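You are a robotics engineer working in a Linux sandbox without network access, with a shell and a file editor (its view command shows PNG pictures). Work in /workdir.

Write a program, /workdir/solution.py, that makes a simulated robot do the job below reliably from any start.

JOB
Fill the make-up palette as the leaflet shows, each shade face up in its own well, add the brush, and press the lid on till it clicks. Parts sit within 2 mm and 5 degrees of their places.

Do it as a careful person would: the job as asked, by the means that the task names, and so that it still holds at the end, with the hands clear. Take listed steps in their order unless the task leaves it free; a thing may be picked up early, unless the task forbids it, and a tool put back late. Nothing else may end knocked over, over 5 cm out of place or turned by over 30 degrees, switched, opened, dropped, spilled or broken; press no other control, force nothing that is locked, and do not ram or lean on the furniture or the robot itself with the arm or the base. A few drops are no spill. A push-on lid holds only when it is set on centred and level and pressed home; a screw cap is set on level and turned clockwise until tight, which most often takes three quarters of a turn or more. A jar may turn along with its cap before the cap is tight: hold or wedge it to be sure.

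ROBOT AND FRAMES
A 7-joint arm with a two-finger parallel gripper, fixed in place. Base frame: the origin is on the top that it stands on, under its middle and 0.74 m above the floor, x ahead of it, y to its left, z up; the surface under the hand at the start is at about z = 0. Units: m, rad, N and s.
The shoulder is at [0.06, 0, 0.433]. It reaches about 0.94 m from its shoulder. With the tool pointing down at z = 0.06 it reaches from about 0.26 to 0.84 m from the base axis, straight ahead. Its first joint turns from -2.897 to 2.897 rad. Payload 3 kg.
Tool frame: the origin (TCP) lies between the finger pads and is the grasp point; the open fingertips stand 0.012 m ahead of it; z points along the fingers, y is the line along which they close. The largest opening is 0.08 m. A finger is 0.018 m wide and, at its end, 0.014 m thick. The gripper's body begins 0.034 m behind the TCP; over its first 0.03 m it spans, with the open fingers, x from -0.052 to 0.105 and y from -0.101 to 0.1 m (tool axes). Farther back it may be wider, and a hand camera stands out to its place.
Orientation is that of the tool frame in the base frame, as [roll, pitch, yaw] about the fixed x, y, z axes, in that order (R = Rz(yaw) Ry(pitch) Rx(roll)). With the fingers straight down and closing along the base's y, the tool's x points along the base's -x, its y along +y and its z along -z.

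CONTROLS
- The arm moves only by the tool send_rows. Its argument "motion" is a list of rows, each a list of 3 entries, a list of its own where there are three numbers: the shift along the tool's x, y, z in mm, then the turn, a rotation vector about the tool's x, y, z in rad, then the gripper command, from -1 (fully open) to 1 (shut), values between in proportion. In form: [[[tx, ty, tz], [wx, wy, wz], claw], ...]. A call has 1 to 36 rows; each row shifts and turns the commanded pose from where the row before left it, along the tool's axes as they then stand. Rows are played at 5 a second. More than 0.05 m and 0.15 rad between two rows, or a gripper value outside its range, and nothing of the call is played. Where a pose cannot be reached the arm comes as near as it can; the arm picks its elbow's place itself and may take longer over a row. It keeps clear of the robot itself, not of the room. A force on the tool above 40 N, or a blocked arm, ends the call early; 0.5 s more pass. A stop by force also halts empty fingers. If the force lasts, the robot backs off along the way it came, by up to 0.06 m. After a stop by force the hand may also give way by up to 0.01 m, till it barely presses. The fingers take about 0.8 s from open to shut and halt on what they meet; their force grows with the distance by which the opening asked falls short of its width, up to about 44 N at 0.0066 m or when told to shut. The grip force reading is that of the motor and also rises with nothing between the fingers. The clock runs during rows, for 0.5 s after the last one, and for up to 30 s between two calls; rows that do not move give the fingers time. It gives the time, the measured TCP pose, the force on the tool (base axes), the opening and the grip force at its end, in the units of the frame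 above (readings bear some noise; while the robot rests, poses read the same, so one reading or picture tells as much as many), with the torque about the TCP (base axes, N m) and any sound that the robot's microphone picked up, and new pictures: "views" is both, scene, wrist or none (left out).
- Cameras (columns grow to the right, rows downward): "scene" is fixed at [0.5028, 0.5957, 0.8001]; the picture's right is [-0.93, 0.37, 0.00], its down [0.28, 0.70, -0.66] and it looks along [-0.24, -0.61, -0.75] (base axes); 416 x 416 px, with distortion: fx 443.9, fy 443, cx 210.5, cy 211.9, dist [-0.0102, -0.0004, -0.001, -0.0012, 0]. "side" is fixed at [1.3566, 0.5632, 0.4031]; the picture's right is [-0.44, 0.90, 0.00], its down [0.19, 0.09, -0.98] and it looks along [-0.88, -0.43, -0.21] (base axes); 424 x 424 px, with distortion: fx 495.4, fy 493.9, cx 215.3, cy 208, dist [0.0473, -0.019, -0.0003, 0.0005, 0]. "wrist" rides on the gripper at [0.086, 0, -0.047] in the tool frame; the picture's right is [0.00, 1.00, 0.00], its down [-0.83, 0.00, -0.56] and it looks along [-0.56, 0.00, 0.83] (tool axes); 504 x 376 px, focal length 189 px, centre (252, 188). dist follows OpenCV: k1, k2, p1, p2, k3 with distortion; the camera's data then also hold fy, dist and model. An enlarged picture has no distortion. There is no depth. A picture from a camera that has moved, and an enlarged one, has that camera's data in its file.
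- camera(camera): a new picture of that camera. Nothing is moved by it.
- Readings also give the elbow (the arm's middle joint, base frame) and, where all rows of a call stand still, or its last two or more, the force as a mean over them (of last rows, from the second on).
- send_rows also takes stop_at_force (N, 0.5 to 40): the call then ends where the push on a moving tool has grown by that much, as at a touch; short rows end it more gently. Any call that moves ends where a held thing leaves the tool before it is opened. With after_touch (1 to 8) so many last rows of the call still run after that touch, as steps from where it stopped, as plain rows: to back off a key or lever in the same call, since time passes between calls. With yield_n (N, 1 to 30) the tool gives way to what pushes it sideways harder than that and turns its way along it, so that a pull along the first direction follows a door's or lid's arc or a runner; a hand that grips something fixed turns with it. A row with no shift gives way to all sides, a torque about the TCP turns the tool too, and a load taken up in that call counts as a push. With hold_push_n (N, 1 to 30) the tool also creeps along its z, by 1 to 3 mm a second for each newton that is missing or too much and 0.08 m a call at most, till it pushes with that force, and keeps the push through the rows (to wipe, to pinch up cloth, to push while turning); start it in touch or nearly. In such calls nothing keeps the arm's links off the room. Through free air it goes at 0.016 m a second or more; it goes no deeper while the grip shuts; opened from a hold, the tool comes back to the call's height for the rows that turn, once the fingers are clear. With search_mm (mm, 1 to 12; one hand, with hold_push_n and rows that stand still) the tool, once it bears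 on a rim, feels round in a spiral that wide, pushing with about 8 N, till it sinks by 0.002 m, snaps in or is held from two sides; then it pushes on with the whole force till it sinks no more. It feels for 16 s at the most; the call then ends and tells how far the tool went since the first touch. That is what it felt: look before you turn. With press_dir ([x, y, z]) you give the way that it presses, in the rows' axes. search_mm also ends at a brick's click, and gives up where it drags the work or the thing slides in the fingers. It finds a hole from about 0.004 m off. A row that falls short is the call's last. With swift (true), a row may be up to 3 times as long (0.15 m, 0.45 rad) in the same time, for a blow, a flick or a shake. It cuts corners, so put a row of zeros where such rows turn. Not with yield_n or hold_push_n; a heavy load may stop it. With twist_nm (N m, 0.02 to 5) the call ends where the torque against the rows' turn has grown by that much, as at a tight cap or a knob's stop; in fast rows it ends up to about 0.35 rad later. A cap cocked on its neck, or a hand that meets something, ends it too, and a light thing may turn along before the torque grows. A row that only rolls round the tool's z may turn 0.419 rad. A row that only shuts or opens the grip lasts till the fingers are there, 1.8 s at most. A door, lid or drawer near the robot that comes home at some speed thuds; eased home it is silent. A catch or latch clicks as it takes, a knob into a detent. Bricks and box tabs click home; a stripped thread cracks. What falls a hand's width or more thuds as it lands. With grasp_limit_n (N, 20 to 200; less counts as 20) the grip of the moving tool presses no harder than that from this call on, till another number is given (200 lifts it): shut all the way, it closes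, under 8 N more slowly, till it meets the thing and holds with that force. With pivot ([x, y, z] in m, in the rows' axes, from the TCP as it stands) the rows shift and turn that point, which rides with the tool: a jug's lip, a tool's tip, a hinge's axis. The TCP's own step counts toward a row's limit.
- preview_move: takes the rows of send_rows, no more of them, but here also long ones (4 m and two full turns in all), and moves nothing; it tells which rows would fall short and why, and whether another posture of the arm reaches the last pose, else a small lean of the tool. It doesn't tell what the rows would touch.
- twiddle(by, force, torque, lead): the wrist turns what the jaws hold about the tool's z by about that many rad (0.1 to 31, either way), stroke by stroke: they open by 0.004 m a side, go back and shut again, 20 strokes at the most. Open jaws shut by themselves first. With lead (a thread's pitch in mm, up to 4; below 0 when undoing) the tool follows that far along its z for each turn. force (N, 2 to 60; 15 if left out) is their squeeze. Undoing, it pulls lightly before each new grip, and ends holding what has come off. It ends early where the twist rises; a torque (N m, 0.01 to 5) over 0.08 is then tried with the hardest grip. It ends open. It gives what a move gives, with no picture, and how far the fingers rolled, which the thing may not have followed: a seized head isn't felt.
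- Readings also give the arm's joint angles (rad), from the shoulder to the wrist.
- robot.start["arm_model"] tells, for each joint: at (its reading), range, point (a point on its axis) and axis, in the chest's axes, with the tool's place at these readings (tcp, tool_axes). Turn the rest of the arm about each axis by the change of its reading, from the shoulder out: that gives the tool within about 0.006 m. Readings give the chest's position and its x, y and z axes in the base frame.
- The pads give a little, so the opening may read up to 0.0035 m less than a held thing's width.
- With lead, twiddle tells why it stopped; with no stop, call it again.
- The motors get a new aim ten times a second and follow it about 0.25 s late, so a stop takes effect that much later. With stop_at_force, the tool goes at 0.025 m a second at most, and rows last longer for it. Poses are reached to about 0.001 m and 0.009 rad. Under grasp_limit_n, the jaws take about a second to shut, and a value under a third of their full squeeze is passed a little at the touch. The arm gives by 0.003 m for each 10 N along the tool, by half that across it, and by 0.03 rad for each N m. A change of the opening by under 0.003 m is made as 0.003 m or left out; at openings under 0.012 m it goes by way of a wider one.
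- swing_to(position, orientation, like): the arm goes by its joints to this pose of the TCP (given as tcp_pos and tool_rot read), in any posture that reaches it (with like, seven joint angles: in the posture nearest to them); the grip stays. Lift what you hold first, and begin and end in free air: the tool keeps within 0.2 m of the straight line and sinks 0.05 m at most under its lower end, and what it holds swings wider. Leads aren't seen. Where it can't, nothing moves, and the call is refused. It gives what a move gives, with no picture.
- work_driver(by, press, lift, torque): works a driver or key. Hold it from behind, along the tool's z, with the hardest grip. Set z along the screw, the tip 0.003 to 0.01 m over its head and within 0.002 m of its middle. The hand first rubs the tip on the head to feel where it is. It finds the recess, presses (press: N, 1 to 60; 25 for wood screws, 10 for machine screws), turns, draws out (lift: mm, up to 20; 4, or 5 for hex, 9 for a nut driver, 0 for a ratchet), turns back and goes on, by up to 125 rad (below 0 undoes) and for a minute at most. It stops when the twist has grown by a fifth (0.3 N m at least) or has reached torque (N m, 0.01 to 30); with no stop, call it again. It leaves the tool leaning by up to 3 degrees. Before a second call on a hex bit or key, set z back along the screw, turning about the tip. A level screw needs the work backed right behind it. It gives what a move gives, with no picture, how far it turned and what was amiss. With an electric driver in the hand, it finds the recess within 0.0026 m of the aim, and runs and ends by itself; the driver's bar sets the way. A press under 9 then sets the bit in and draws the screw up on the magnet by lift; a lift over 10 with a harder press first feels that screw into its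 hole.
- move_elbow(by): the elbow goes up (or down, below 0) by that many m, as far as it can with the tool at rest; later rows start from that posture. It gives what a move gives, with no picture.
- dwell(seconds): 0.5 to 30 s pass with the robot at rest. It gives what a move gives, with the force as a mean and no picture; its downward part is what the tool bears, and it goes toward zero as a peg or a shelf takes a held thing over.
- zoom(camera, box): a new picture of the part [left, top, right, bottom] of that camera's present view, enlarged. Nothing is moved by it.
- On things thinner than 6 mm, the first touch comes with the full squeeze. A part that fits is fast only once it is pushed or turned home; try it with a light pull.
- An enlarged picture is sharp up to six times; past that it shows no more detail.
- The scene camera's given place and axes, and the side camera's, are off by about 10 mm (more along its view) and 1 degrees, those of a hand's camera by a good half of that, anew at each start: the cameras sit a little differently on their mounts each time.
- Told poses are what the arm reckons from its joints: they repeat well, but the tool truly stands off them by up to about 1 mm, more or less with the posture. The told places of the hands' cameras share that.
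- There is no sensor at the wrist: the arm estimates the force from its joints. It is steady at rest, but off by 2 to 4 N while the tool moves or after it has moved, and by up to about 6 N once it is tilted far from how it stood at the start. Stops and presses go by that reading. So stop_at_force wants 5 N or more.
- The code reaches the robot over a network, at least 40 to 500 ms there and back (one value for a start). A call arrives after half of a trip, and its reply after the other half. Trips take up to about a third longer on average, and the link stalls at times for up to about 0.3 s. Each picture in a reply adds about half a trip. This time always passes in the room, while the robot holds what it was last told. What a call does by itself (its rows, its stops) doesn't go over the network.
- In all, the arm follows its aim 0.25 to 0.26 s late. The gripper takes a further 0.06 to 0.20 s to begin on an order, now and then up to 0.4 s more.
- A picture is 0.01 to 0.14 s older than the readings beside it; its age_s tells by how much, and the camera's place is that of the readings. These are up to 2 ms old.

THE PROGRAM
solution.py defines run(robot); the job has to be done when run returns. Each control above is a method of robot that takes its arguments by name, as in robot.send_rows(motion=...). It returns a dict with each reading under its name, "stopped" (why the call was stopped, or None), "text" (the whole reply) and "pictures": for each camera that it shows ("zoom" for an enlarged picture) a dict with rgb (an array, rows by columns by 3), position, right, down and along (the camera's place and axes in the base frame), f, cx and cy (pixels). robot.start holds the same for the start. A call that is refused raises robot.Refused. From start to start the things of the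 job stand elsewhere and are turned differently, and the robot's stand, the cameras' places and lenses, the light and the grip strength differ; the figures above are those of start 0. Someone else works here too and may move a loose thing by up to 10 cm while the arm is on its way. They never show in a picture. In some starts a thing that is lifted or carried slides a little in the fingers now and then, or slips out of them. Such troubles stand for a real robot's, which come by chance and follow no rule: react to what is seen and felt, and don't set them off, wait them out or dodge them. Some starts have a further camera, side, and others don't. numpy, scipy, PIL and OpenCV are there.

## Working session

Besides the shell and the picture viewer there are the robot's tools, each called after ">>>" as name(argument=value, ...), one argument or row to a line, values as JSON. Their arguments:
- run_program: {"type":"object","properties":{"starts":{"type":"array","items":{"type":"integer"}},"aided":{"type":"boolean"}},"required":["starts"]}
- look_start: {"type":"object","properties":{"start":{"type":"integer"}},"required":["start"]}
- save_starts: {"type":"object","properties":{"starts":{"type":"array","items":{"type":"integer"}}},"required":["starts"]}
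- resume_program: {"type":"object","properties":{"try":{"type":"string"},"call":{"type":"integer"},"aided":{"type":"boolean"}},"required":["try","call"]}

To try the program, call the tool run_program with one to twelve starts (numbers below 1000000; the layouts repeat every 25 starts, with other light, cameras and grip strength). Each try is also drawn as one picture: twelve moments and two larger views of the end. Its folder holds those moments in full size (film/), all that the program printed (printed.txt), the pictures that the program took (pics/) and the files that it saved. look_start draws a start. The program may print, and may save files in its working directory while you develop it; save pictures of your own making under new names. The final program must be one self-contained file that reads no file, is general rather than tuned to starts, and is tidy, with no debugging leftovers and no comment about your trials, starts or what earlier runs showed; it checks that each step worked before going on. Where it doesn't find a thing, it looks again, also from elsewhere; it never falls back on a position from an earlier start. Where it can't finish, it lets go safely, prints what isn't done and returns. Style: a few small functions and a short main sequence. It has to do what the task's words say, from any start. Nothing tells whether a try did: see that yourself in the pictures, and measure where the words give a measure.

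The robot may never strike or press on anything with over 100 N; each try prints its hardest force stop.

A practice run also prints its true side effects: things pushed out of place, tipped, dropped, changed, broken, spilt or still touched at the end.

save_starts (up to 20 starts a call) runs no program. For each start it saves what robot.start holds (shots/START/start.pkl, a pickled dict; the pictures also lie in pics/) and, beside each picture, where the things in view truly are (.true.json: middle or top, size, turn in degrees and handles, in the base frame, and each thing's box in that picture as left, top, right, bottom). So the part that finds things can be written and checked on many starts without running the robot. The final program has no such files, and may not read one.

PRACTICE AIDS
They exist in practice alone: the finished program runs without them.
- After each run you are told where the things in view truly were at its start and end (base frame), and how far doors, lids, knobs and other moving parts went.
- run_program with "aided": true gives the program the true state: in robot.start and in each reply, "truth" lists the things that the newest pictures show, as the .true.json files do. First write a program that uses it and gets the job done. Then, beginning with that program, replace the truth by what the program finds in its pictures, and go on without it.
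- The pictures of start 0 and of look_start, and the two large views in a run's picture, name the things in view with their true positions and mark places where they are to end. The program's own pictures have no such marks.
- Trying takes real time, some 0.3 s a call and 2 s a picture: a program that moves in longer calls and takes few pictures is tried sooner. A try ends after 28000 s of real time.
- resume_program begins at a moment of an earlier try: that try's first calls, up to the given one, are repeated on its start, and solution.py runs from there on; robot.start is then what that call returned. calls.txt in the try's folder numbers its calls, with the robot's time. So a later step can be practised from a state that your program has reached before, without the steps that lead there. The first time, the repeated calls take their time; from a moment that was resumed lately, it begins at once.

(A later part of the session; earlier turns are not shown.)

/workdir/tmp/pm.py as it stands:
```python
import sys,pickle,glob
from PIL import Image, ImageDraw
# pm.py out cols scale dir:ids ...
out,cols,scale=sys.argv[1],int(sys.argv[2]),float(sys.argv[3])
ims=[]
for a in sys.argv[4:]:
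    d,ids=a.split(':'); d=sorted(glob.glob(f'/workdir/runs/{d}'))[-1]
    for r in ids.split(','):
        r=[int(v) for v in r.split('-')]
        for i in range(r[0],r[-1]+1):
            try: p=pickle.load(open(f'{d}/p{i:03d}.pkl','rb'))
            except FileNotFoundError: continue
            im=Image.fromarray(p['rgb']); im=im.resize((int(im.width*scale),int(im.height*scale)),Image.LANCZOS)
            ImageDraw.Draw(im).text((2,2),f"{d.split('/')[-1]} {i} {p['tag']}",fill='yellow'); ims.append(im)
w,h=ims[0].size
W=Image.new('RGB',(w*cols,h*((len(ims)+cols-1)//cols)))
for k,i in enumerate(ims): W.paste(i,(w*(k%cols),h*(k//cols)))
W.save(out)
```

```bash
cd /workdir; grep -v "visit\|      q \|shade" runs/016_start9/log.txt | cut -c1-190 | sed -n 1,400p | awk 'NR>130' | head -230
```

```text
     2nd [-0.3241, 0.1502, 0.0333] 90.6308 0.5444
  [pic 46] white t 288.7 cpu 51.4
     3rd [-0.3242, 0.1502, 0.0331] 90.7472 0.5806
   bottom? 0.4974 0.7119 0.6002
FOUND white [-0.3242, 0.1502, 0.0331] 90.7472 -152.399
== white None
  plan white cost 2.6074 slant 90.0 hold [-4.0, 0.0, 4.0] lean 0.7472 open 0.044 free 0.3
  [pic 47] white t 297.8 cpu 56.5
   pregrasp [-0.1612, -0.1371, -0.0] [-0.0, 0.0, 0.0] 0.607
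   at grip [-0.1754, -0.1446, 0.4204] [-0.0004, -0.001, 0.0027] [1.2, 0.0, 1.2]
   shut 0.0288 22.5 0.03 [1.2, 1.0, 0.7] [-0.2358, -0.3354, 0.3212]
  [pic 48] white t 306.6 cpu 56.6
   in hand [-0.2503, 0.5703, -0.7957] [-0.0, 1.174, -0.5156] 0.9926 [np.float64(0.91), np.float64(0.82), np.float64(0.91), np.float64(0.25)]
   down [-0.3107, -0.383, -0.9583] 33.826 [2.0, 0.4, 2.5]
   opened 0.0417 [1.8, 0.5, 2.6]
  [pic 49] white t 320.0 cpu 56.9
  inspect white [-0.3203, 0.1511, 0.0298] -> [-0.3226, 0.1491, 0.025] 0.4369 0.637
  [pic 50] white t 324.2 cpu 57.3
     2nd [-0.3228, 0.1488, 0.0238] 2.4035 0.571
  [pic 51] white t 331.1 cpu 58.1
     3rd [-0.3228, 0.1489, 0.0237] 2.1505 0.5601
   bottom? 0.6965 0.7413 0.58
FOUND white [-0.3228, 0.1489, 0.0233] 0.0 -47.0703
== white None
  plan white cost 0.3585 slant 0.0 hold [0.0, 0.0, 11.0] lean 0.0 open 0.044 free 4.3
  [pic 52] white t 340.0 cpu 61.2
   pregrasp [-0.0597, 0.1348, -0.0] [-0.0, 0.0, -0.0] 0.5598
   at grip [-0.099, 0.213, 0.1004] [-0.0016, 0.007, 0.0083] [-0.6, -1.6, 0.8]
   shut 0.0283 22.0 0.03 [-0.9, 0.3, 0.7] [-0.5285, 0.3289, 0.5025]
  [pic 53] white t 351.2 cpu 61.4
   wells [0.1389, 0.5243, 0.3306] [0.0, 0.0, 0.0007] 0.8629
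   in hand [-2.2466, 0.6125, 1.8218] [-0.2524, 0.3468, 0.0] 0.9188 [np.float64(0.84), np.float64(0.84), np.float64(0.21), np.float64(0.24)]
   bottom? 0.624 0.8518 0.5041
  [pic 54] white t 353.2 cpu 61.8
   wells [-0.1428, 0.5701, 0.5907] [0.0, 0.0, 0.0008] 0.8443
   in hand [-0.4859, -0.2039, -0.2028] [-0.1567, -0.4326, 0.0009] 0.9335 [np.float64(0.85), np.float64(0.22), np.float64(0.22), np.float64(0.8)]
   bottom? 0.6509 0.8537 0.5107
   in [-0.7936, -0.057, 0.8457] [1.7, 0.7, 0.8] depth 4.4689
   opened 0.0344 [-0.6, -0.1, 0.6]
  [pic 55] white t 362.1 cpu 62.0
   confirm 0.4893
  [pic 56] white t 364.1 cpu 62.2
  inspect white [-0.085, 0.044, 0.0323] -> [-0.085, 0.0443, 0.0313] 8.1378 0.3947
  [pic 57] white t 369.1 cpu 63.1
     2nd [-0.0838, 0.0443, 0.0323] 1.0514 0.4632
   untwist [-2.274, 0.298, 1.89, 2.875, -0.682, 0.457, -1.925] 373.3
        -> [0.066, -0.136, -0.307, 2.913, -0.124, 0.363, -2.313] 378.1 None
  [pic 58] white t 385.3 cpu 64.7
     3rd [-0.0838, 0.0445, 0.0324] 0.8377 0.463
   bottom? 0.4067 0.5014 0.5641
FOUND white [-0.0838, 0.0445, 0.0324] 0.8377 -35.1323
   seated white [1.3852, -0.0253, 0.1243] 0.8377
== gold None
  plan gold cost 0.3591 slant 0.0 hold [0.0, 0.0, 11.0] lean 0.0 open 0.044 free 4.3
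   untwist [0.518, -0.173, -0.717, 2.913, -0.323, 0.37, 1.068] 393.3
        -> [-0.393, -0.141, 0.312, 2.92, 0.12, 0.356, 0.764] 396.0 None
  [pic 59] gold t 400.1 cpu 68.6
   pregrasp [-0.4848, -0.5128, 0.0] [-0.0, -0.0, 0.0] 0.8483
   at grip [1.0761, -0.5457, 0.2013] [0.0036, -0.003, 0.0002] [-0.8, -0.3, -0.1]
   shut 0.0288 21.7 0.03 [-0.9, -0.3, 0.3] [1.0666, -0.6864, 0.4007]
  [pic 60] gold t 410.5 cpu 68.8
   wells [0.7505, 0.5103, 0.6219] [0.0, 0.0, 0.0001] 0.862
   in hand [-1.133, 0.5146, 0.3113] [0.5602, 0.6128, 0.0] 0.9699 [np.float64(0.89), np.float64(0.89), np.float64(0.22), np.float64(0.32)]
   in [-0.9021, 0.0029, 1.1903] [1.0, 0.0, 6.0] depth 3.0011
   opened 0.0347 [0.6, -0.7, 0.0]
  [pic 61] gold t 420.1 cpu 69.1
   confirm 0.854
   seated gold [1.0715, -0.0859, 2.6284] 10.1864
  [pic 62] gold t 422.0 cpu 69.3
  inspect white [-0.041, 0.044, 0.0323] -> [-0.039, 0.0444, 0.0351] 10.4761 0.9353
  [pic 63] gold t 427.4 cpu 70.1
     2nd [-0.0388, 0.0443, 0.0352] 10.5926 0.8966
   bottom? 0.5785 0.8731 0.6181
FOUND gold [-0.0388, 0.0443, 0.0352] 10.5926 -179.1326
   seated gold [1.5016, -0.1731, 2.894] 10.5926
TROUBLE gold it does not sit in its place
== gold None
  plan gold cost 0.6351 slant 0.0 hold [-4.0, 0.0, 12.0] lean 10.5926 open 0.044 free 5.3
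  [pic 64] gold t 436.2 cpu 73.6
   pregrasp [0.0207, -0.06, 0.0] [0.0, -0.0, 0.0] 0.8935
   at grip [0.2184, 0.397, -0.2907] [-0.0017, 0.0029, 0.0003] [-0.2, -0.9, 1.1]
   shut 0.0286 21.9 0.03 [0.1, -1.1, 0.1] [0.5205, 0.2594, -0.3334]
  [pic 65] gold t 447.3 cpu 73.8
   wells [0.7901, 0.3042, 0.4206] [0.0, -0.0, 0.0012] 0.8608
   in hand [-1.0744, 0.5377, 0.9367] [-1.0726, 0.7822, 0.0] 0.9619 [np.float64(0.88), np.float64(0.34), np.float64(0.88), np.float64(0.27)]
   in [-0.3819, -0.0663, 0.7303] [0.4, -1.0, 0.4] depth 3.5208
   opened 0.0347 [0.2, -1.3, 0.7]
  [pic 66] gold t 456.1 cpu 74.1
   confirm 0.6975
   seated gold [0.6849, -0.3823, 0.4886] 0.7717
   seated gold [0.6849, -0.3823, 0.4886] 0.7717
== orange None
  plan orange cost 0.3596 slant 0.0 hold [0.0, 0.0, 11.0] lean 0.0 open 0.044 free 4.3
  [pic 67] orange t 462.5 cpu 75.9
   pregrasp [-0.1509, -0.0473, 0.0] [0.0, 0.0, -0.0] 0.8251
   at grip [-0.0123, 0.0277, 0.4001] [0.0016, 0.005, -0.0031] [-0.5, -1.7, 0.4]
   shut 0.0286 22.0 0.03 [-0.5, -1.5, 0.4] [-0.1006, 0.0746, 0.4006]
  [pic 68] orange t 474.0 cpu 76.1
   wells [0.6779, 0.109, 0.4572] [0.0, -0.0, 0.0004] 0.8287
   in hand [0.1035, 0.1804, 0.4155] [-0.9633, 0.6414, 0.0] 0.8581 [np.float64(0.78), np.float64(0.21), np.float64(0.27), np.float64(0.2)]
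   in [0.1978, -0.3801, -0.3164] [-0.2, -0.2, -0.3] depth 3.2
   opened 0.0347 [-0.2, 0.0, -0.3]
  [pic 69] orange t 482.9 cpu 76.4
   confirm 0.8932
   seated orange [0.5657, -0.8131, 0.8463] 0.1454
   seated orange [0.5657, -0.8131, 0.8463] 0.1454
== pink None
  plan pink cost 0.3651 slant 0.0 hold [0.0, 0.0, 11.0] lean 0.0 open 0.044 free 4.3
  [pic 70] pink t 489.9 cpu 78.6
   pregrasp [-0.095, -0.2077, 0.0] [0.0, 0.0, 0.0] 0.6757
   at grip [-0.1896, -0.1165, 0.3998] [-0.0016, -0.002, -0.0043] [-0.5, -0.9, 0.0]
   shut 0.0291 22.0 0.03 [-0.6, -0.6, -0.4] [-0.0735, 0.2244, -0.2005]
  [pic 71] pink t 500.9 cpu 78.9
   wells [0.6193, 0.0851, 0.7201] [-0.0, -0.0, -0.0036] 0.6518
   in hand [-0.8031, -0.0394, 0.2818] [0.1278, 0.6877, 0.0] 0.9961 [np.float64(0.92), np.float64(0.19), np.float64(0.25), np.float64(0.87)]
   in [0.0057, -0.2141, 0.0312] [1.4, -0.4, 0.8] depth 3.1998
   opened 0.035 [0.2, -0.3, 0.4]
  [pic 72] pink t 510.0 cpu 79.1
   confirm 0.6465
   seated pink [-1.4055, -0.1364, -2.0573] 1.2809
  [pic 73] pink t 511.9 cpu 79.3
  inspect white [-0.085, 0.0, 0.0323] -> [-0.0928, 0.0069, 0.0178] 9.855 0.0
  [pic 74] pink t 517.3 cpu 80.1
     2nd [-0.0844, -0.0002, 0.033] 0.1706 0.6639
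  [pic 75] pink t 522.9 cpu 81.8
     3rd [-0.0844, -0.0002, 0.033] 0.2216 0.6874
   bottom? 0.5443 0.7328 0.5668
FOUND pink [-0.0844, -0.0002, 0.033] 0.2216 154.2507
   seated pink [0.0234, -0.5669, 0.733] 0.2216
== purple None
  plan None cost 6.5739 slant 175.0 hold [0.0, 0.0, 11.0] lean 5.0 open 0.044 free 5.5118
   untwist [-2.009, 0.539, 1.682, 2.834, -1.021, 0.641, -1.929] 534.2
        -> [0.223, -0.143, -0.353, 2.911, -0.134, 0.37, -2.538] 538.8 None
  [pic 76] purple t 541.9 cpu 89.1
   pregrasp [0.2045, -0.1996, -0.0] [0.0, -0.0, -0.0] 0.4219
   at grip [-0.2944, -0.261, 10.1029] [0.0014, -0.0023, -0.0018] [-0.5, -0.2, 0.0]
  [pic 77] purple t 553.8 cpu 89.3
  inspect white [-0.0871, -0.158, 0.0053] -> [-0.0866, -0.1575, 0.0065] 3.5963 0.8828
  [pic 78] purple t 561.6 cpu 89.7
     2nd [-0.087, -0.1578, 0.0067] 177.3195 0.8433
   bottom? 0.8571 0.5526 0.5676
FOUND None [-0.087, -0.1578, 0.0053] 180.0 87.8702
TROUBLE purple the hand met something on its way down
== purple None
  plan None cost 6.6602 slant 165.0 hold [0.0, 0.0, 11.0] lean 15.0 open 0.044 free 3.9366
  [pic 79] purple t 579.4 cpu 95.9
   pregrasp [-0.1106, 0.8656, 0.0] [-0.0, -0.0, -0.0] 0.4656
   at grip [-0.8483, 0.1236, 0.2655] [-0.0013, 0.0018, -0.0013] [0.0, -1.3, 0.5]
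   shut 0.0286 22.4 0.03 [-0.1, -1.3, 1.3] [-0.732, 0.2237, 0.6067]
  [pic 80] purple t 587.8 cpu 96.0
   in hand [1.5524, 0.1013, -0.3599] [0.0703, 3.1021, 0.0188] 1.0261 [np.float64(0.95), np.float64(0.2), np.float64(0.28), np.float64(0.2)]
   down [-0.7998, 0.2137, 0.6919] 178.1021 [-0.1, -0.5, 4.2]
   opened 0.0417 [0.1, -0.7, 0.9]
  [pic 81] purple t 602.4 cpu 96.5
  inspect white [-0.2044, 0.0959, 0.0245] -> [-0.2048, 0.096, 0.0246] 177.2247 0.8418
  [pic 82] purple t 607.0 cpu 97.0
     2nd [-0.2046, 0.096, 0.0246] 177.148 0.8773
   bottom? 0.8701 0.5666 0.6848
FOUND None [-0.2046, 0.096, 0.0233] 180.0 171.483
== purple None
  plan None cost 4.3829 slant 155.0 hold [4.0, 0.0, 11.0] lean 25.0 open 0.044 free 0.7123
  [pic 83] purple t 630.0 cpu 114.7
   pregrasp [-3.1279, -0.2678, 0.0] [-0.0, -0.0, -0.0] 0.2807
  [pic 84] purple t 632.7 cpu 114.8
  inspect white [-0.2046, 0.096, 0.0233] -> [-0.2045, 0.0958, 0.0249] 177.1936 0.818
  [pic 85] purple t 637.4 cpu 115.5
     2nd [-0.2047, 0.096, 0.0245] 177.0551 0.857
   bottom? 0.9032 0.5902 0.684
FOUND None [-0.2047, 0.096, 0.0233] 180.0 170.0246
TROUBLE purple it was no longer where it had been seen
== purple None
  plan None cost 4.3918 slant 155.0 hold [4.0, 0.0, 11.0] lean 25.0 open 0.044 free 0.7123
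  [pic 86] purple t 658.0 cpu 132.4
   pregrasp [-1.7536, 2.0186, -0.0] [-0.0, -0.0, -0.0] 0.3719
   at grip [0.5532, -0.3171, -0.5458] [0.0015, 0.0017, 0.0046] [-0.2, -0.5, 1.1]
   shut 0.0288 22.2 0.03 [-0.4, -0.6, 1.1] [0.4853, -0.3888, -0.4036]
  [pic 87] purple t 666.8 cpu 132.5
   in hand [2.2732, -0.5287, -1.602] [2.2327, 6.5041, -1.0411] 0.4772 [np.float64(0.4), np.float64(0.23), np.float64(0.26), np.float64(0.32)]
      ! stopped in row 4: the force on the tool changed by as much as was asked; the commanded pose now lies on the row's line, as far along as the tool got None
   down [-0.4443, 0.1604, 1.2626] 103.4959 [2.3, 0.8, 3.0]
   opened 0.0417 [1.7, 0.6, 1.9]
   untwist [2.21, 0.354, -1.822, 2.866, 0.787, 0.499, -1.66] 682.3
        -> [0.541, -0.145, -0.389, 2.916, -0.152, 0.361, -1.011] 686.0 None
  [pic 88] purple t 688.1 cpu 133.0
  inspect white [-0.2041, 0.0216, 0.0351] -> [-0.2085, 0.0178, 0.0336] 89.4399 0.8496
  [pic 89] purple t 692.5 cpu 133.5
     2nd [-0.2084, 0.0179, 0.0336] 89.5541 0.8327
   bottom? 0.5333 0.8203 0.5721
FOUND purple [-0.2084, 0.0179, 0.0336] 89.5541 32.0953
== purple None
  plan purple cost 2.6064 slant 85.0 hold [-4.0, 0.0, 4.0] lean 4.5541 open 0.044 free -0.3782
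  [pic 90] purple t 704.8 cpu 141.0
   pregrasp [0.1841, -0.0319, -0.0] [0.0, 0.0, -0.0] 0.7875
   at grip [0.111, -0.0733, 0.2687] [-0.0013, 0.0065, 0.0033] [0.5, -0.8, -0.4]
   shut 0.0291 21.4 0.03 [0.5, -0.6, -0.1] [0.2969, -0.1168, 0.1524]
  [pic 91] purple t 713.1 cpu 141.1
   in hand [-0.3823, 0.2547, 0.1055] [-0.0311, 0.9362, -0.3551] 1.0033 [np.float64(0.92), np.float64(0.4), np.float64(0.35), np.float64(0.53)]
   down [-0.5377, 0.6196, 0.1794] 29.0638 [1.0, 0.3, 2.4]
   opened 0.042 [1.3, 0.1, 1.7]
  [pic 92] purple t 726.9 cpu 141.5
  inspect white [-0.2042, 0.0963, 0.0301] -> [-0.2062, 0.0954, 0.0238] 0.5631 0.9767
FOUND purple [-0.2062, 0.0954, 0.0233] 0.0 2.7595
== purple None
  plan purple cost 0.3758 slant 0.0 hold [0.0, 0.0, 11.0] lean 0.0 open 0.044 free 4.3
  [pic 93] purple t 732.5 cpu 143.7
   pregrasp [-0.0459, -0.1917, 0.0] [-0.0, 0.0, 0.0] 0.9475
   at grip [1.0352, -0.188, 0.9997] [0.0016, -0.0, 0.0023] [1.3, 0.3, 0.9]
   shut 0.0286 22.0 0.03 [1.1, 0.4, 0.8] [0.9684, -0.2626, 1.0996]
  [pic 94] purple t 744.1 cpu 143.9
   wells [0.8737, 0.2329, 0.4752] [-0.0, -0.0, -0.0006] 0.6918
   in hand [0.3671, 0.3737, -0.501] [-0.0781, -0.077, -0.0] 1.0609 [np.float64(0.98), np.float64(0.98), np.float64(0.2), np.float64(0.4)]
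   in [-0.3937, 0.3322, -0.1] [0.0, -0.9, 0.2] depth 3.2968
   opened 0.0347 [-0.1, -0.9, 0.3]
  [pic 95] purple t 752.9 cpu 144.2
   confirm 0.8962
   seated purple [-0.5287, 0.4172, 0.764] 0.1306
   seated purple [-0.5287, 0.4172, 0.764] 0.1306
== brown None
  plan brown cost 0.5485 slant 0.0 hold [0.0, 0.0, 11.0] lean 0.0 open 0.044 free 4.3
  [pic 96] brown t 762.9 cpu 146.6
   pregrasp [0.0688, -0.6784, 0.0] [0.0, -0.0, -0.0] 0.785
   at grip [-0.0227, 0.1216, 0.6001] [0.0004, 0.002, 0.004] [0.7, 0.2, 0.3]
   shut 0.0286 21.7 0.03 [0.7, 0.1, 0.7] [-0.0832, 0.2024, 0.6998]
  [pic 97] brown t 777.0 cpu 146.7
   wells [0.4101, 0.4018, 0.1038] [-0.0, -0.0, -0.0] 0.6598
   in hand [0.7833, -0.0223, 0.0825] [-0.2483, 0.0656, 0.0] 1.0549 [np.float64(0.97), np.float64(0.97), np.float64(0.97), np.float64(0.23)]
   in [-0.0505, 0.1786, -0.0834] [0.4, -1.0, 0.8] depth 3.4001
   opened 0.0344 [0.1, -1.0, 0.6]
  [pic 98] brown t 786.1 cpu 147.0
   confirm 0.8825
```

```bash
cd /workdir; grep -v "visit\|      q \|shade" runs/016_start9/log.txt | cut -c1-190 | awk 'NR>360' | head -150; python3 tmp/tab.py | cut -c1-330 | head -80
```

```text
   seated brown [0.5812, -0.398, 0.5716] 0.0984
   seated brown [0.5812, -0.398, 0.5716] 0.0984
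== teal None
  plan teal cost 0.3989 slant 0.0 hold [0.0, 0.0, 11.0] lean 0.0 open 0.044 free 4.3
  [pic 99] teal t 794.4 cpu 149.7
   pregrasp [-0.819, -0.3535, 0.0] [-0.0, -0.0, 0.0] 0.7771
   at grip [0.6091, 0.2409, 0.4987] [-0.0056, 0.0, 0.0003] [-0.2, -1.0, 0.3]
   shut 0.0288 21.8 0.03 [0.0, -1.0, 0.4] [0.4739, 0.1995, 0.4989]
  [pic 100] teal t 806.7 cpu 149.9
   wells [0.081, 1.3526, 0.1606] [-0.0, -0.0, 0.0025] 0.6909
   in hand [0.1922, 0.07, -0.0729] [-0.2176, 0.2139, 0.0] 1.0566 [np.float64(0.98), np.float64(0.16), np.float64(0.96), np.float64(0.91)]
   in [-0.6616, 0.3672, 0.4] [-0.1, -0.2, 0.8] depth 3.2285
   opened 0.0347 [-0.2, 0.0, 0.5]
  [pic 101] teal t 815.4 cpu 150.2
   confirm 0.899
   seated teal [0.3709, -0.6833, 0.5087] 0.0765
   seated teal [0.3709, -0.6833, 0.5087] 0.0765
== blue None
  plan blue cost 0.6606 slant 10.0 hold [-4.0, 0.0, 12.0] lean 10.0 open 0.044 free 4.4318
  [pic 102] blue t 827.2 cpu 156.5
   pregrasp [-0.3057, -0.2102, 0.0] [-0.0, 0.0, -0.0] 0.7945
   at grip [0.1656, -0.1345, -0.1866] [0.0005, 0.0015, 0.0006] [0.6, 0.0, 0.9]
   shut 0.0288 22.1 0.03 [0.7, 0.0, 1.1] [0.1142, -0.2283, -0.0942]
  [pic 103] blue t 840.0 cpu 156.6
   wells [0.1794, 0.9963, 0.1672] [-0.0, -0.0, 0.0041] 0.7075
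   in hand [0.2391, 0.689, -0.1027] [-0.0255, 0.1779, -0.0045] 1.069 [np.float64(0.99), np.float64(0.99), np.float64(0.26), np.float64(0.99)]
   in [-0.141, 0.4146, 0.4195] [0.6, -1.2, 0.2] depth 2.5746
   opened 0.0347 [1.2, -1.3, 0.3]
  [pic 104] blue t 848.6 cpu 156.9
   confirm 0.9434
   seated blue [0.2182, 0.037, 0.803] 0.1824
   seated blue [0.2182, 0.037, 0.803] 0.1824
== black None
  plan black cost 0.9037 slant 15.0 hold [-4.0, 0.0, 12.0] lean 15.0 open 0.044 free 4.0059
  [pic 105] black t 861.3 cpu 163.8
   pregrasp [0.0246, -0.0019, 0.0] [0.0, -0.0, -0.0] 0.9343
   at grip [0.7795, 0.2349, 0.2817] [0.0005, 0.0038, -0.0033] [0.8, -1.2, 0.8]
   shut 0.0288 22.7 0.03 [0.6, -0.4, -0.3] [0.0776, -0.0555, 0.0976]
  [pic 106] black t 874.6 cpu 164.0
   wells [0.9105, 0.35, 0.4336] [-0.0, -0.0, -0.0061] 0.716
   in hand [-0.1732, -0.2953, -0.3253] [-0.0514, -0.3643, -0.0138] 1.0672 [np.float64(0.99), np.float64(0.99), np.float64(0.99), np.float64(0.2)]
   in [-0.0489, 0.1579, 0.4795] [-0.1, -0.1, 0.2] depth 2.3103
   opened 0.0347 [0.2, 0.1, 0.6]
  [pic 107] black t 883.3 cpu 164.2
   confirm 0.9463
   seated black [0.0253, -0.6738, 0.6904] 0.1168
   seated black [0.0253, -0.6738, 0.6904] 0.1168
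== berry None
  plan berry cost 0.76 slant 20.0 hold [-7.0, 0.0, 12.0] lean 20.0 open 0.06 free 4.616
  [pic 108] berry t 892.7 cpu 167.0
   pregrasp [-0.2247, 0.5568, 0.0] [-0.0, -0.0, 0.0008] 0.7791
   at grip [-0.2187, -0.2686, 0.2719] [0.0012, 0.0051, -0.005] [1.1, -2.1, 0.7]
   shut 0.0451 21.8 0.046 [1.1, -1.2, 0.6] [-0.1857, -0.3417, 0.3899]
  [pic 109] berry t 906.7 cpu 167.1
   wells [0.6672, -0.4526, -0.2162] [-0.0, -0.0, -0.0028] 0.8251
   in hand [1.0505, -0.1645, -0.9512] [0.3479, 0.8289, 0.1266] 1.0058 [np.float64(0.93), np.float64(0.93), np.float64(0.6), np.float64(0.49)]
   in [0.1619, 0.838, 0.3455] [0.4, -0.1, 0.6] depth 2.178
   opened 0.0521 [2.3, 0.3, 1.2]
  [pic 110] berry t 915.7 cpu 167.5
   confirm 0.9681
   seated berry [-0.4334, -0.3754, -0.1229] 0.7575
   seated berry [-0.4334, -0.3754, -0.1229] 0.7575
== peach None
  plan peach cost 2.7568 slant 50.0 hold [-7.0, 0.0, 11.0] lean 50.0 open 0.06 free 3.1251
  [pic 111] peach t 927.2 cpu 171.5
   pregrasp [0.1476, -0.1561, 0.0] [-0.0, 0.0, -0.0004] 0.7755
   at grip [0.6599, 0.2805, 0.4294] [0.0018, -0.0033, 0.0031] [1.3, -1.8, 0.0]
   shut 0.0454 22.2 0.046 [1.4, -1.5, -0.1] [0.6779, 0.1425, 0.6038]
  [pic 112] peach t 935.3 cpu 171.6
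   in hand [-0.1667, -0.5553, 0.0268] [-0.5764, 0.1164, -0.6869] 0.9534 [np.float64(0.87), np.float64(0.51), np.float64(0.42), np.float64(0.38)]
   down [-0.0111, 0.1162, -0.1009] 4.9651 [2.6, 0.1, 1.4]
   opened 0.0585 [2.8, 0.1, 1.8]
  [pic 113] peach t 952.5 cpu 172.1
  inspect berry [-0.32, -0.0156, 0.0255] -> [-0.3194, -0.0167, 0.0238] 0.7998 0.8481
  [pic 114] peach t 957.6 cpu 172.5
     2nd [-0.3193, -0.0169, 0.024] 0.9005 0.7614
FOUND peach [-0.3193, -0.0169, 0.0233] 0.0 30.196
== peach None
  plan peach cost 0.8662 slant 20.0 hold [1.4572, 0.0, 15.0782] lean 20.0 open 0.06 free 4.616
  [pic 115] peach t 969.0 cpu 178.4
   pregrasp [-0.027, 0.2291, 0.0] [0.0, 0.0, 0.003] 0.8144
   at grip [-0.6996, -0.5517, 0.3087] [0.0028, 0.0031, 0.0023] [2.9, -0.6, 1.7]
   shut 0.0454 22.4 0.046 [2.0, -0.3, 1.0] [-0.3761, -0.5724, -0.3141]
  [pic 116] peach t 984.0 cpu 178.5
   wells [0.3207, -0.2086, 0.1331] [-0.0, -0.0, -0.0016] 0.8212
   in hand [0.3278, -0.6951, -1.3206] [-0.7815, 0.1485, -0.2845] 1.0021 [np.float64(0.92), np.float64(0.34), np.float64(0.49), np.float64(0.19)]
   in [-0.122, -0.0425, -0.2545] [0.4, -1.0, 0.5] depth 2.2759
   opened 0.051 [0.4, -1.3, 1.8]
  [pic 117] peach t 993.2 cpu 178.8
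   confirm 0.7704
   seated peach [-0.2656, -0.1766, -0.4428] 1.1741
   seated peach [-0.2656, -0.1766, -0.4428] 1.1741
== brush None
  plan brush cost 1.4354 slant 10.0 hold [-7.0, 0.0, 10.0] lean 10.0 open 0.026 free 3.6831
  [pic 118] brush t 1000.1 cpu 180.4
   pregrasp [-0.7924, -0.4409, -0.0] [-0.0, -0.0, 0.0026] 0.5492
   at grip [-0.422, -0.605, 0.0648] [-0.0007, -0.0005, -0.0049] [1.2, 0.5, 0.0]
   shut 0.0109 22.1 0.012 [0.9, -0.8, -0.6] [-0.3715, -0.3935, 0.1742]
  [pic 119] brush t 1012.0 cpu 180.6
   wells [0.3207, -0.2086, 0.0] [-0.0, -0.0, -0.0016] 0.0
   in hand [0.0, 0.0, 0.0] [0.0, 0.0, 0.0] 0.08 [0.0, 0.0, 0.0, 0.0]
   in [0.3116, -0.2934, 0.0195] [0.2, -1.7, 0.3] depth -0.6822
      ! stopped in row 8: the force on the tool passed its limit at 40 N (the readings are from after the stop); the commanded pose is now the measured one None
   searched [-0.3145, 2.4667, -3.8805] t: 1022.2
tcp_pos: [0.222, -0.1485, 0.046]
tool_rot: [3.142, -0.171, 2.361]
contact_force: [0.2, 0.7, -0.4]
mean force: [-0.56, -0.73, 6.82]
torque: [-0.11, -0.03, 0.12]
opening: 0.0109
gripper_force: 22.3
joint angles: [0.007, 0.642, -0.325, 2.742, 1.787, 0.281, -1.309]
elbow: [0.312, -0.025, 0.639
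   opened 0.016 [-3.4, -1.8, 0.7]
  [pic 120] brush t 1026.0 cpu 181.8
   confirm 0.6372
   seated brush [-0.7302, 0.909, -0.0191] 1.1594
   seated brush [-0.7302, 0.909, -0.0191] 1.1594
  [pic 121] check t 1029.6 cpu 182.0
   wells [-0.9595, -0.1384, -0.9789] [-0.0, -0.0, 0.0004] 0.7501
   confirm 0.8365
   seated white [0.3671, -0.5012, -0.0665] 0.7276
   seated white [0.3671, -0.5012, -0.0665] 0.7276
   confirm 0.8409
   seated gold [0.3963, -0.0881, -0.5647] 0.7256
   seated gold [0.3963, -0.0881, -0.5647] 0.7256
   confirm 0.8361
   seated orange [0.2061, -0.0987, -0.4418] 0.6771
   seated orange [0.2061, -0.0987, -0.4418] 0.6771
   confirm 0.6931
   seated pink [0.2142, -0.4032, -0.087] 0.5222
   seated pink [0.2142, -0.4032, -0.087] 0.5222
   confirm 0.867
   seated purple [-0.6543, 0.5329, -0.3536] 0.9779
   seated purple [-0.6543, 0.5329, -0.3536] 0.9779
   confirm 0.8252
   seated brown [-0.1256, 0.0458, -0.865] 0.3209
   seated brown [-0.1256, 0.0458, -0.865] 0.3209
   confirm 0.8071
   seated teal [-0.2414, -0.1082, -0.433] 0.6636
   seated teal [-0.2414, -0.1082, -0.433] 0.6636
   confirm 0.8658
   seated blue [0.0788, 0.3627, -0.9015] 1.1133
   seated blue [0.0788, 0.3627, -0.9015] 1.1133
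   confirm 0.7251
   seated black [-0.3616, -0.1356, -1.054] 1.1095
   seated black [-0.3616, -0.1356, -1.054] 1.1095
   confirm 0.8695
   seated berry [-0.252, 0.1591, -0.7608] 0.9802
   seated berry [-0.252, 0.1591, -0.7608] 0.9802
0 case [0.294, -0.082, 0.025] -135.0 robot in board [ 0.15 -0.31] 16
     lid(243,90,36,y0,t0,r0.41) leaf(-1,285,133,y0,t0,r0.61) brus(-47,129,24,y7,t11,r0.48) pan(270,-115,23,y-2,t0,r0.23) pan(190,-115,23,y1,t0,r0.19)
     purple(-290,-183,14) r0.46 t43; brown(-35,-194,6) r0.22 t0;
1 case [0.4, -0.266, 0.025] 180.0 robot in board [ 0.4  -0.31] 16
     lid(243,90,36,y0,t0,r0.43) leaf(-0,285,133,y0,t0,r0.71) brus(-109,105,24,y-47,t0,r0.65) pan(270,-115,23,y-2,t0,r0.23) pan(190,-115,23,y1,t0,r0.28)
     pink(-329,116,24) r0.84 t0; brown(-175,-183,14) r0.59 t43; black(-232,117,24) r0.76 t0;
2 case [0.266, 0.2, 0.025] -90.0 robot in board [ 0.2  -0.31] 16
     lid(243,90,36,y0,t0,r0.40) leaf(0,285,133,y0,t0,r0.62) brus(-108,145,24,y-164,t0,r0.55) pan(357,-35,23,y24,t0,r0.31) pan(190,-115,23,y1,t0,r0.19)
     brown(-376,-100,14) r0.61 t50; teal(-336,-180,15) r0.55 t52; black(-374,31,15) r0.67 t56;
3 case [0.294, -0.082, 0.025] -135.0 robot in board [ 0.15 -0.31] 16
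     lid(243,90,36,y0,t0,r0.41) MISSING palette leaflet brus(-187,-30,24,y176,t0,r0.44) pan(270,-115,23,y-2,t0,r0.23) pan(190,-115,23,y1,t0,r0.19)
     orange(-83,-217,6) r0.25 t0;
4 case [0.4, -0.266, 0.025] 180.0 robot in board [ 0.4  -0.31] 16
     lid(291,40,36,y16,t0,r0.36) leaf(-0,285,133,y0,t0,r0.71) brus(-100,119,24,y166,t0,r0.66) pan(270,-115,23,y-2,t0,r0.23) pan(190,-115,23,y1,t0,r0.28)
     pink(-345,4,24) r0.81 t0; brown(-374,-136,15) r0.79 t58; teal(-296,-180,15) r0.71 t53;
5 case [0.4, -0.266, 0.025] 180.0 robot in board [ 0.4  -0.31] 15
     lid(243,90,36,y0,t0,r0.43) MISSING palette leaflet brus(-122,115,24,y102,t0,r0.67) pan(270,-115,23,y-2,t0,r0.23) pan(374,-49,18,y-90,t38,r0.26)
     white(-35,-185,15) r0.45 t90; orange(-363,-39,24) r0.81 t0; pink(-385,44,6) r0.86 t0; teal(-386,-145,6) r0.80 t0;
6 case [0.259, -0.117, 0.025] -135.0 robot in board [ 0.1  -0.31] 16
     lid(243,90,36,y0,t0,r0.42) leaf(33,292,133,y0,t0,r0.60) brus(-71,157,24,y168,t0,r0.49) pan(270,-115,23,y-2,t0,r0.26) pan(191,-115,23,y1,t0,r0.21)
     orange(-86,-166,24) r0.23 t0;
7 case [0.259, -0.117, 0.025] -135.0 robot in board [ 0.1  -0.31] 16
     lid(298,67,36,y-3,t0,r0.42) leaf(-77,294,133,y0,t0,r0.63) brus(-66,79,24,y-7,t0,r0.42) pan(270,-115,23,y-2,t0,r0.26) pan(191,-115,23,y1,t0,r0.21)
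     purple(-235,-179,15) r0.36 t56; brown(-376,-156,15) r0.50 t90; blue(-76,-201,6) r0.21 t0; black(-375,91,14) r0.62 t49;
8 case [0.365, -0.011, 0.025] -135.0 robot in board [ 0.25 -0.31] 14
     lid(243,90,36,y0,t0,r0.40) MISSING palette leaflet brus(-88,122,24,y70,t0,r0.55) pan(346,-41,23,y94,t0,r0.28) pan(190,-114,23,y1,t0,r0.20)
    
9 case [0.294, -0.082, 0.025] -135.0 robot in board [ 0.15 -0.31] 16
     lid(288,76,36,y167,t0,r0.41) leaf(-1,285,133,y0,t0,r0.61) brus(-137,131,24,y144,t0,r0.52) pan(270,-115,23,y-2,t0,r0.23) pan(190,-115,23,y1,t0,r0.19)
     white(-157,-205,5) r0.32 t177; purple(-86,-198,5) r0.26 t177;
10 case [0.33, -0.047, 0.025] -135.0 robot in board [ 0.2  -0.31] 15
     lid(243,89,36,y0,t0,r0.40) MISSING palette leaflet brus(-77,111,24,y-130,t0,r0.50) pan(270,-115,23,y-2,t0,r0.20) pan(9,-161,23,y-180,t0,r0.24)
     brown(-204,-183,14) r0.42 t46;
11 case [0.266, 0.4, 0.025] -90.0 robot in board [ 0.4  -0.31] 14
     lid(243,90,36,y0,t0,r0.43) MISSING palette leaflet brus(-77,118,24,y-111,t0,r0.64) pan(348,-37,23,y-71,t0,r0.27) pan(190,-115,23,y1,t0,r0.28)
     white(-376,-56,14) r0.82 t49; pink(-262,141,24) r0.80 t0; purple(-342,-207,5) r0.75 t177; black(-289,79,24) r0.79 t0;
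12 case [0.266, 0.4, 0.025] -90.0 robot in board [ 0.4  -0.31] 15
     lid(243,90,36,y0,t0,r0.43) MISSING palette leaflet brus(-48,138,24,y-22,t101,r0.63) pan(-40,-176,21,y-23,t33,r0.46) pan(374,-60,18,y90,t38,r0.25)
     white(-376,-127,14) r0.80 t48; pink(-316,-4,24) r0.78 t0; purple(-331,-54,24) r0.77 t0; black(-244,126,24) r0.78 t0;
13 case [0.365, -0.011, 0.025] -135.0 robot in board [ 0.25 -0.31] 16
     lid(243,90,36,y0,t0,r0.40) leaf(0,285,133,y0,t0,r0.64) brus(-85,157,24,y14,t0,r0.57) pan(16,-162,23,y85,t0,r0.27) pan(190,-114,23,y1,t0,r0.20)
     brown(-301,-184,15) r0.56 t90;
14 case [0.3, -0.266, 0.025] 180.0 robot in board [ 0.3  -0.31] 16
     lid(243,90,36,y0,t0,r0.40) leaf(-0,285,133,y0,t0,r0.66) brus(-52,116,24,y61,t0,r0.55) pan(270,-115,23,y-2,t0,r0.19) pan(190,-115,23,y1,t0,r0.22)
     white(-91,-199,5) r0.41 t177;
15 case [0.266, 0.4, 0.025] -90.0 robot in board [ 0.4  -0.31] 16
     lid(243,90,36,y0,t0,r0.43) leaf(0,285,133,y0,t0,r0.71) brus(-184,74,24,y-142,t0,r0.70) pan(270,-115,23,y-2,t0,r0.23) pan(190,-115,23,y1,t0,r0.28)
     pink(-269,143,24) r0.81 t0; teal(-378,-52,14) r0.82 t44; blue(-310,-179,15) r0.72 t55; black(-347,104,24) r0.85 t0;
16 case [0.3, -0.266, 0.025] 180.0 robot in board [ 0.3  -0.31] 16
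     lid(308,130,33,y-93,t6,r0.44) leaf(-0,285,133,y0,t0,r0.66) brus(-190,91,24,y10,t0,r0.63) pan(270,-115,23,y-2,t0,r0.19) pan(190,-115,23,y1,t0,r0.22)
    
17 case [0.259, -0.117, 0.025] -135.0 robot in board [ 0.1  -0.31] 16
     lid(299,54,36,y1,t0,r0.41) MISSING palette leaflet brus(-28,131,24,y-14,t0,r0.46) pan(270,-115,23,y-2,t0,r0.26) pan(191,-115,23,y1,t0,r0.21)
     white(-170,-180,15) r0.30 t49; orange(-227,-179,15) r0.35 t55; teal(-318,-203,5) r0.43 t177; blue(-67,-209,6) r0.19 t0;
18 case [0.266, 0.4, 0.025] -90.0 robot in board [ 0.4  -0.31] 15
     lid(243,90,36,y0,t0,r0.43) MISSING palette leaflet brus(-137,108,24,y127,t11,r0.68) pan(270,-115,23,y-2,t0,r0.23) pan(-40,-217,5,y177,t0,r0.45)
     orange(-377,-142,14) r0.79 t45; pink(-352,57,24) r0.84 t0; black(-331,115,24) r0.84 t0;Traceback (most recent call last):
  File "/workdir/tmp/tab.py", line 15, in <module>
    b,R,c=frame(T)
          ~~~~~^^^
  File "/workdir/tmp/tab.py", line 8, in frame
    b=T['empty palette case']; a=np.radians(b['yaw'])
      ~^^^^^^^^^^^^^^^^^^^^^^
KeyError: 'empty palette case'
```

```bash
cd /workdir; grep -n "t: 54[0-9]\|54[0-9]\.[0-9]" runs/016_start9/calls.txt | cut -c1-400 | head; head -c 600 runs/016_start9/calls.txt; python3 tmp/pm.py tmp/m.png 4 0.8 016_start9:55-58 016_start1:39-42
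```

```text
307:307 541.9 s send_rows
308:308 542.3 s zoom
309:309 544.9 s send_rows
310:310 546.4 s send_rows
311:311 547.8 s send_rows
312:312 548.2 s preview_move
1 1.1 s send_rows
2 3.7 s send_rows
3 4.0 s camera
4 6.0 s preview_move
5 9.0 s send_rows
6 9.3 s zoom
7 9.8 s preview_move
8 13.8 s send_rows
9 14.1 s zoom
10 14.6 s preview_move
11 21.9 s send_rows
12 22.3 s zoom
13 22.8 s preview_move
14 23.8 s send_rows
15 24.1 s zoom
16 26.0 s preview_move
17 30.4 s send_rows
18 30.7 s zoom
19 31.2 s preview_move
20 34.1 s send_rows
21 34.4 s zoom
22 34.9 s preview_move
23 40.1 s send_rows
24 40.4 s zoom
25 40.9 s preview_move
26 44.4 s send_rows
27 44.7 s zoom
28 45.2 s preview_move
29 47.0 s send_rows
30 47.4 s zoom
31 47.9 s preview_move
32 51.2 s send
```

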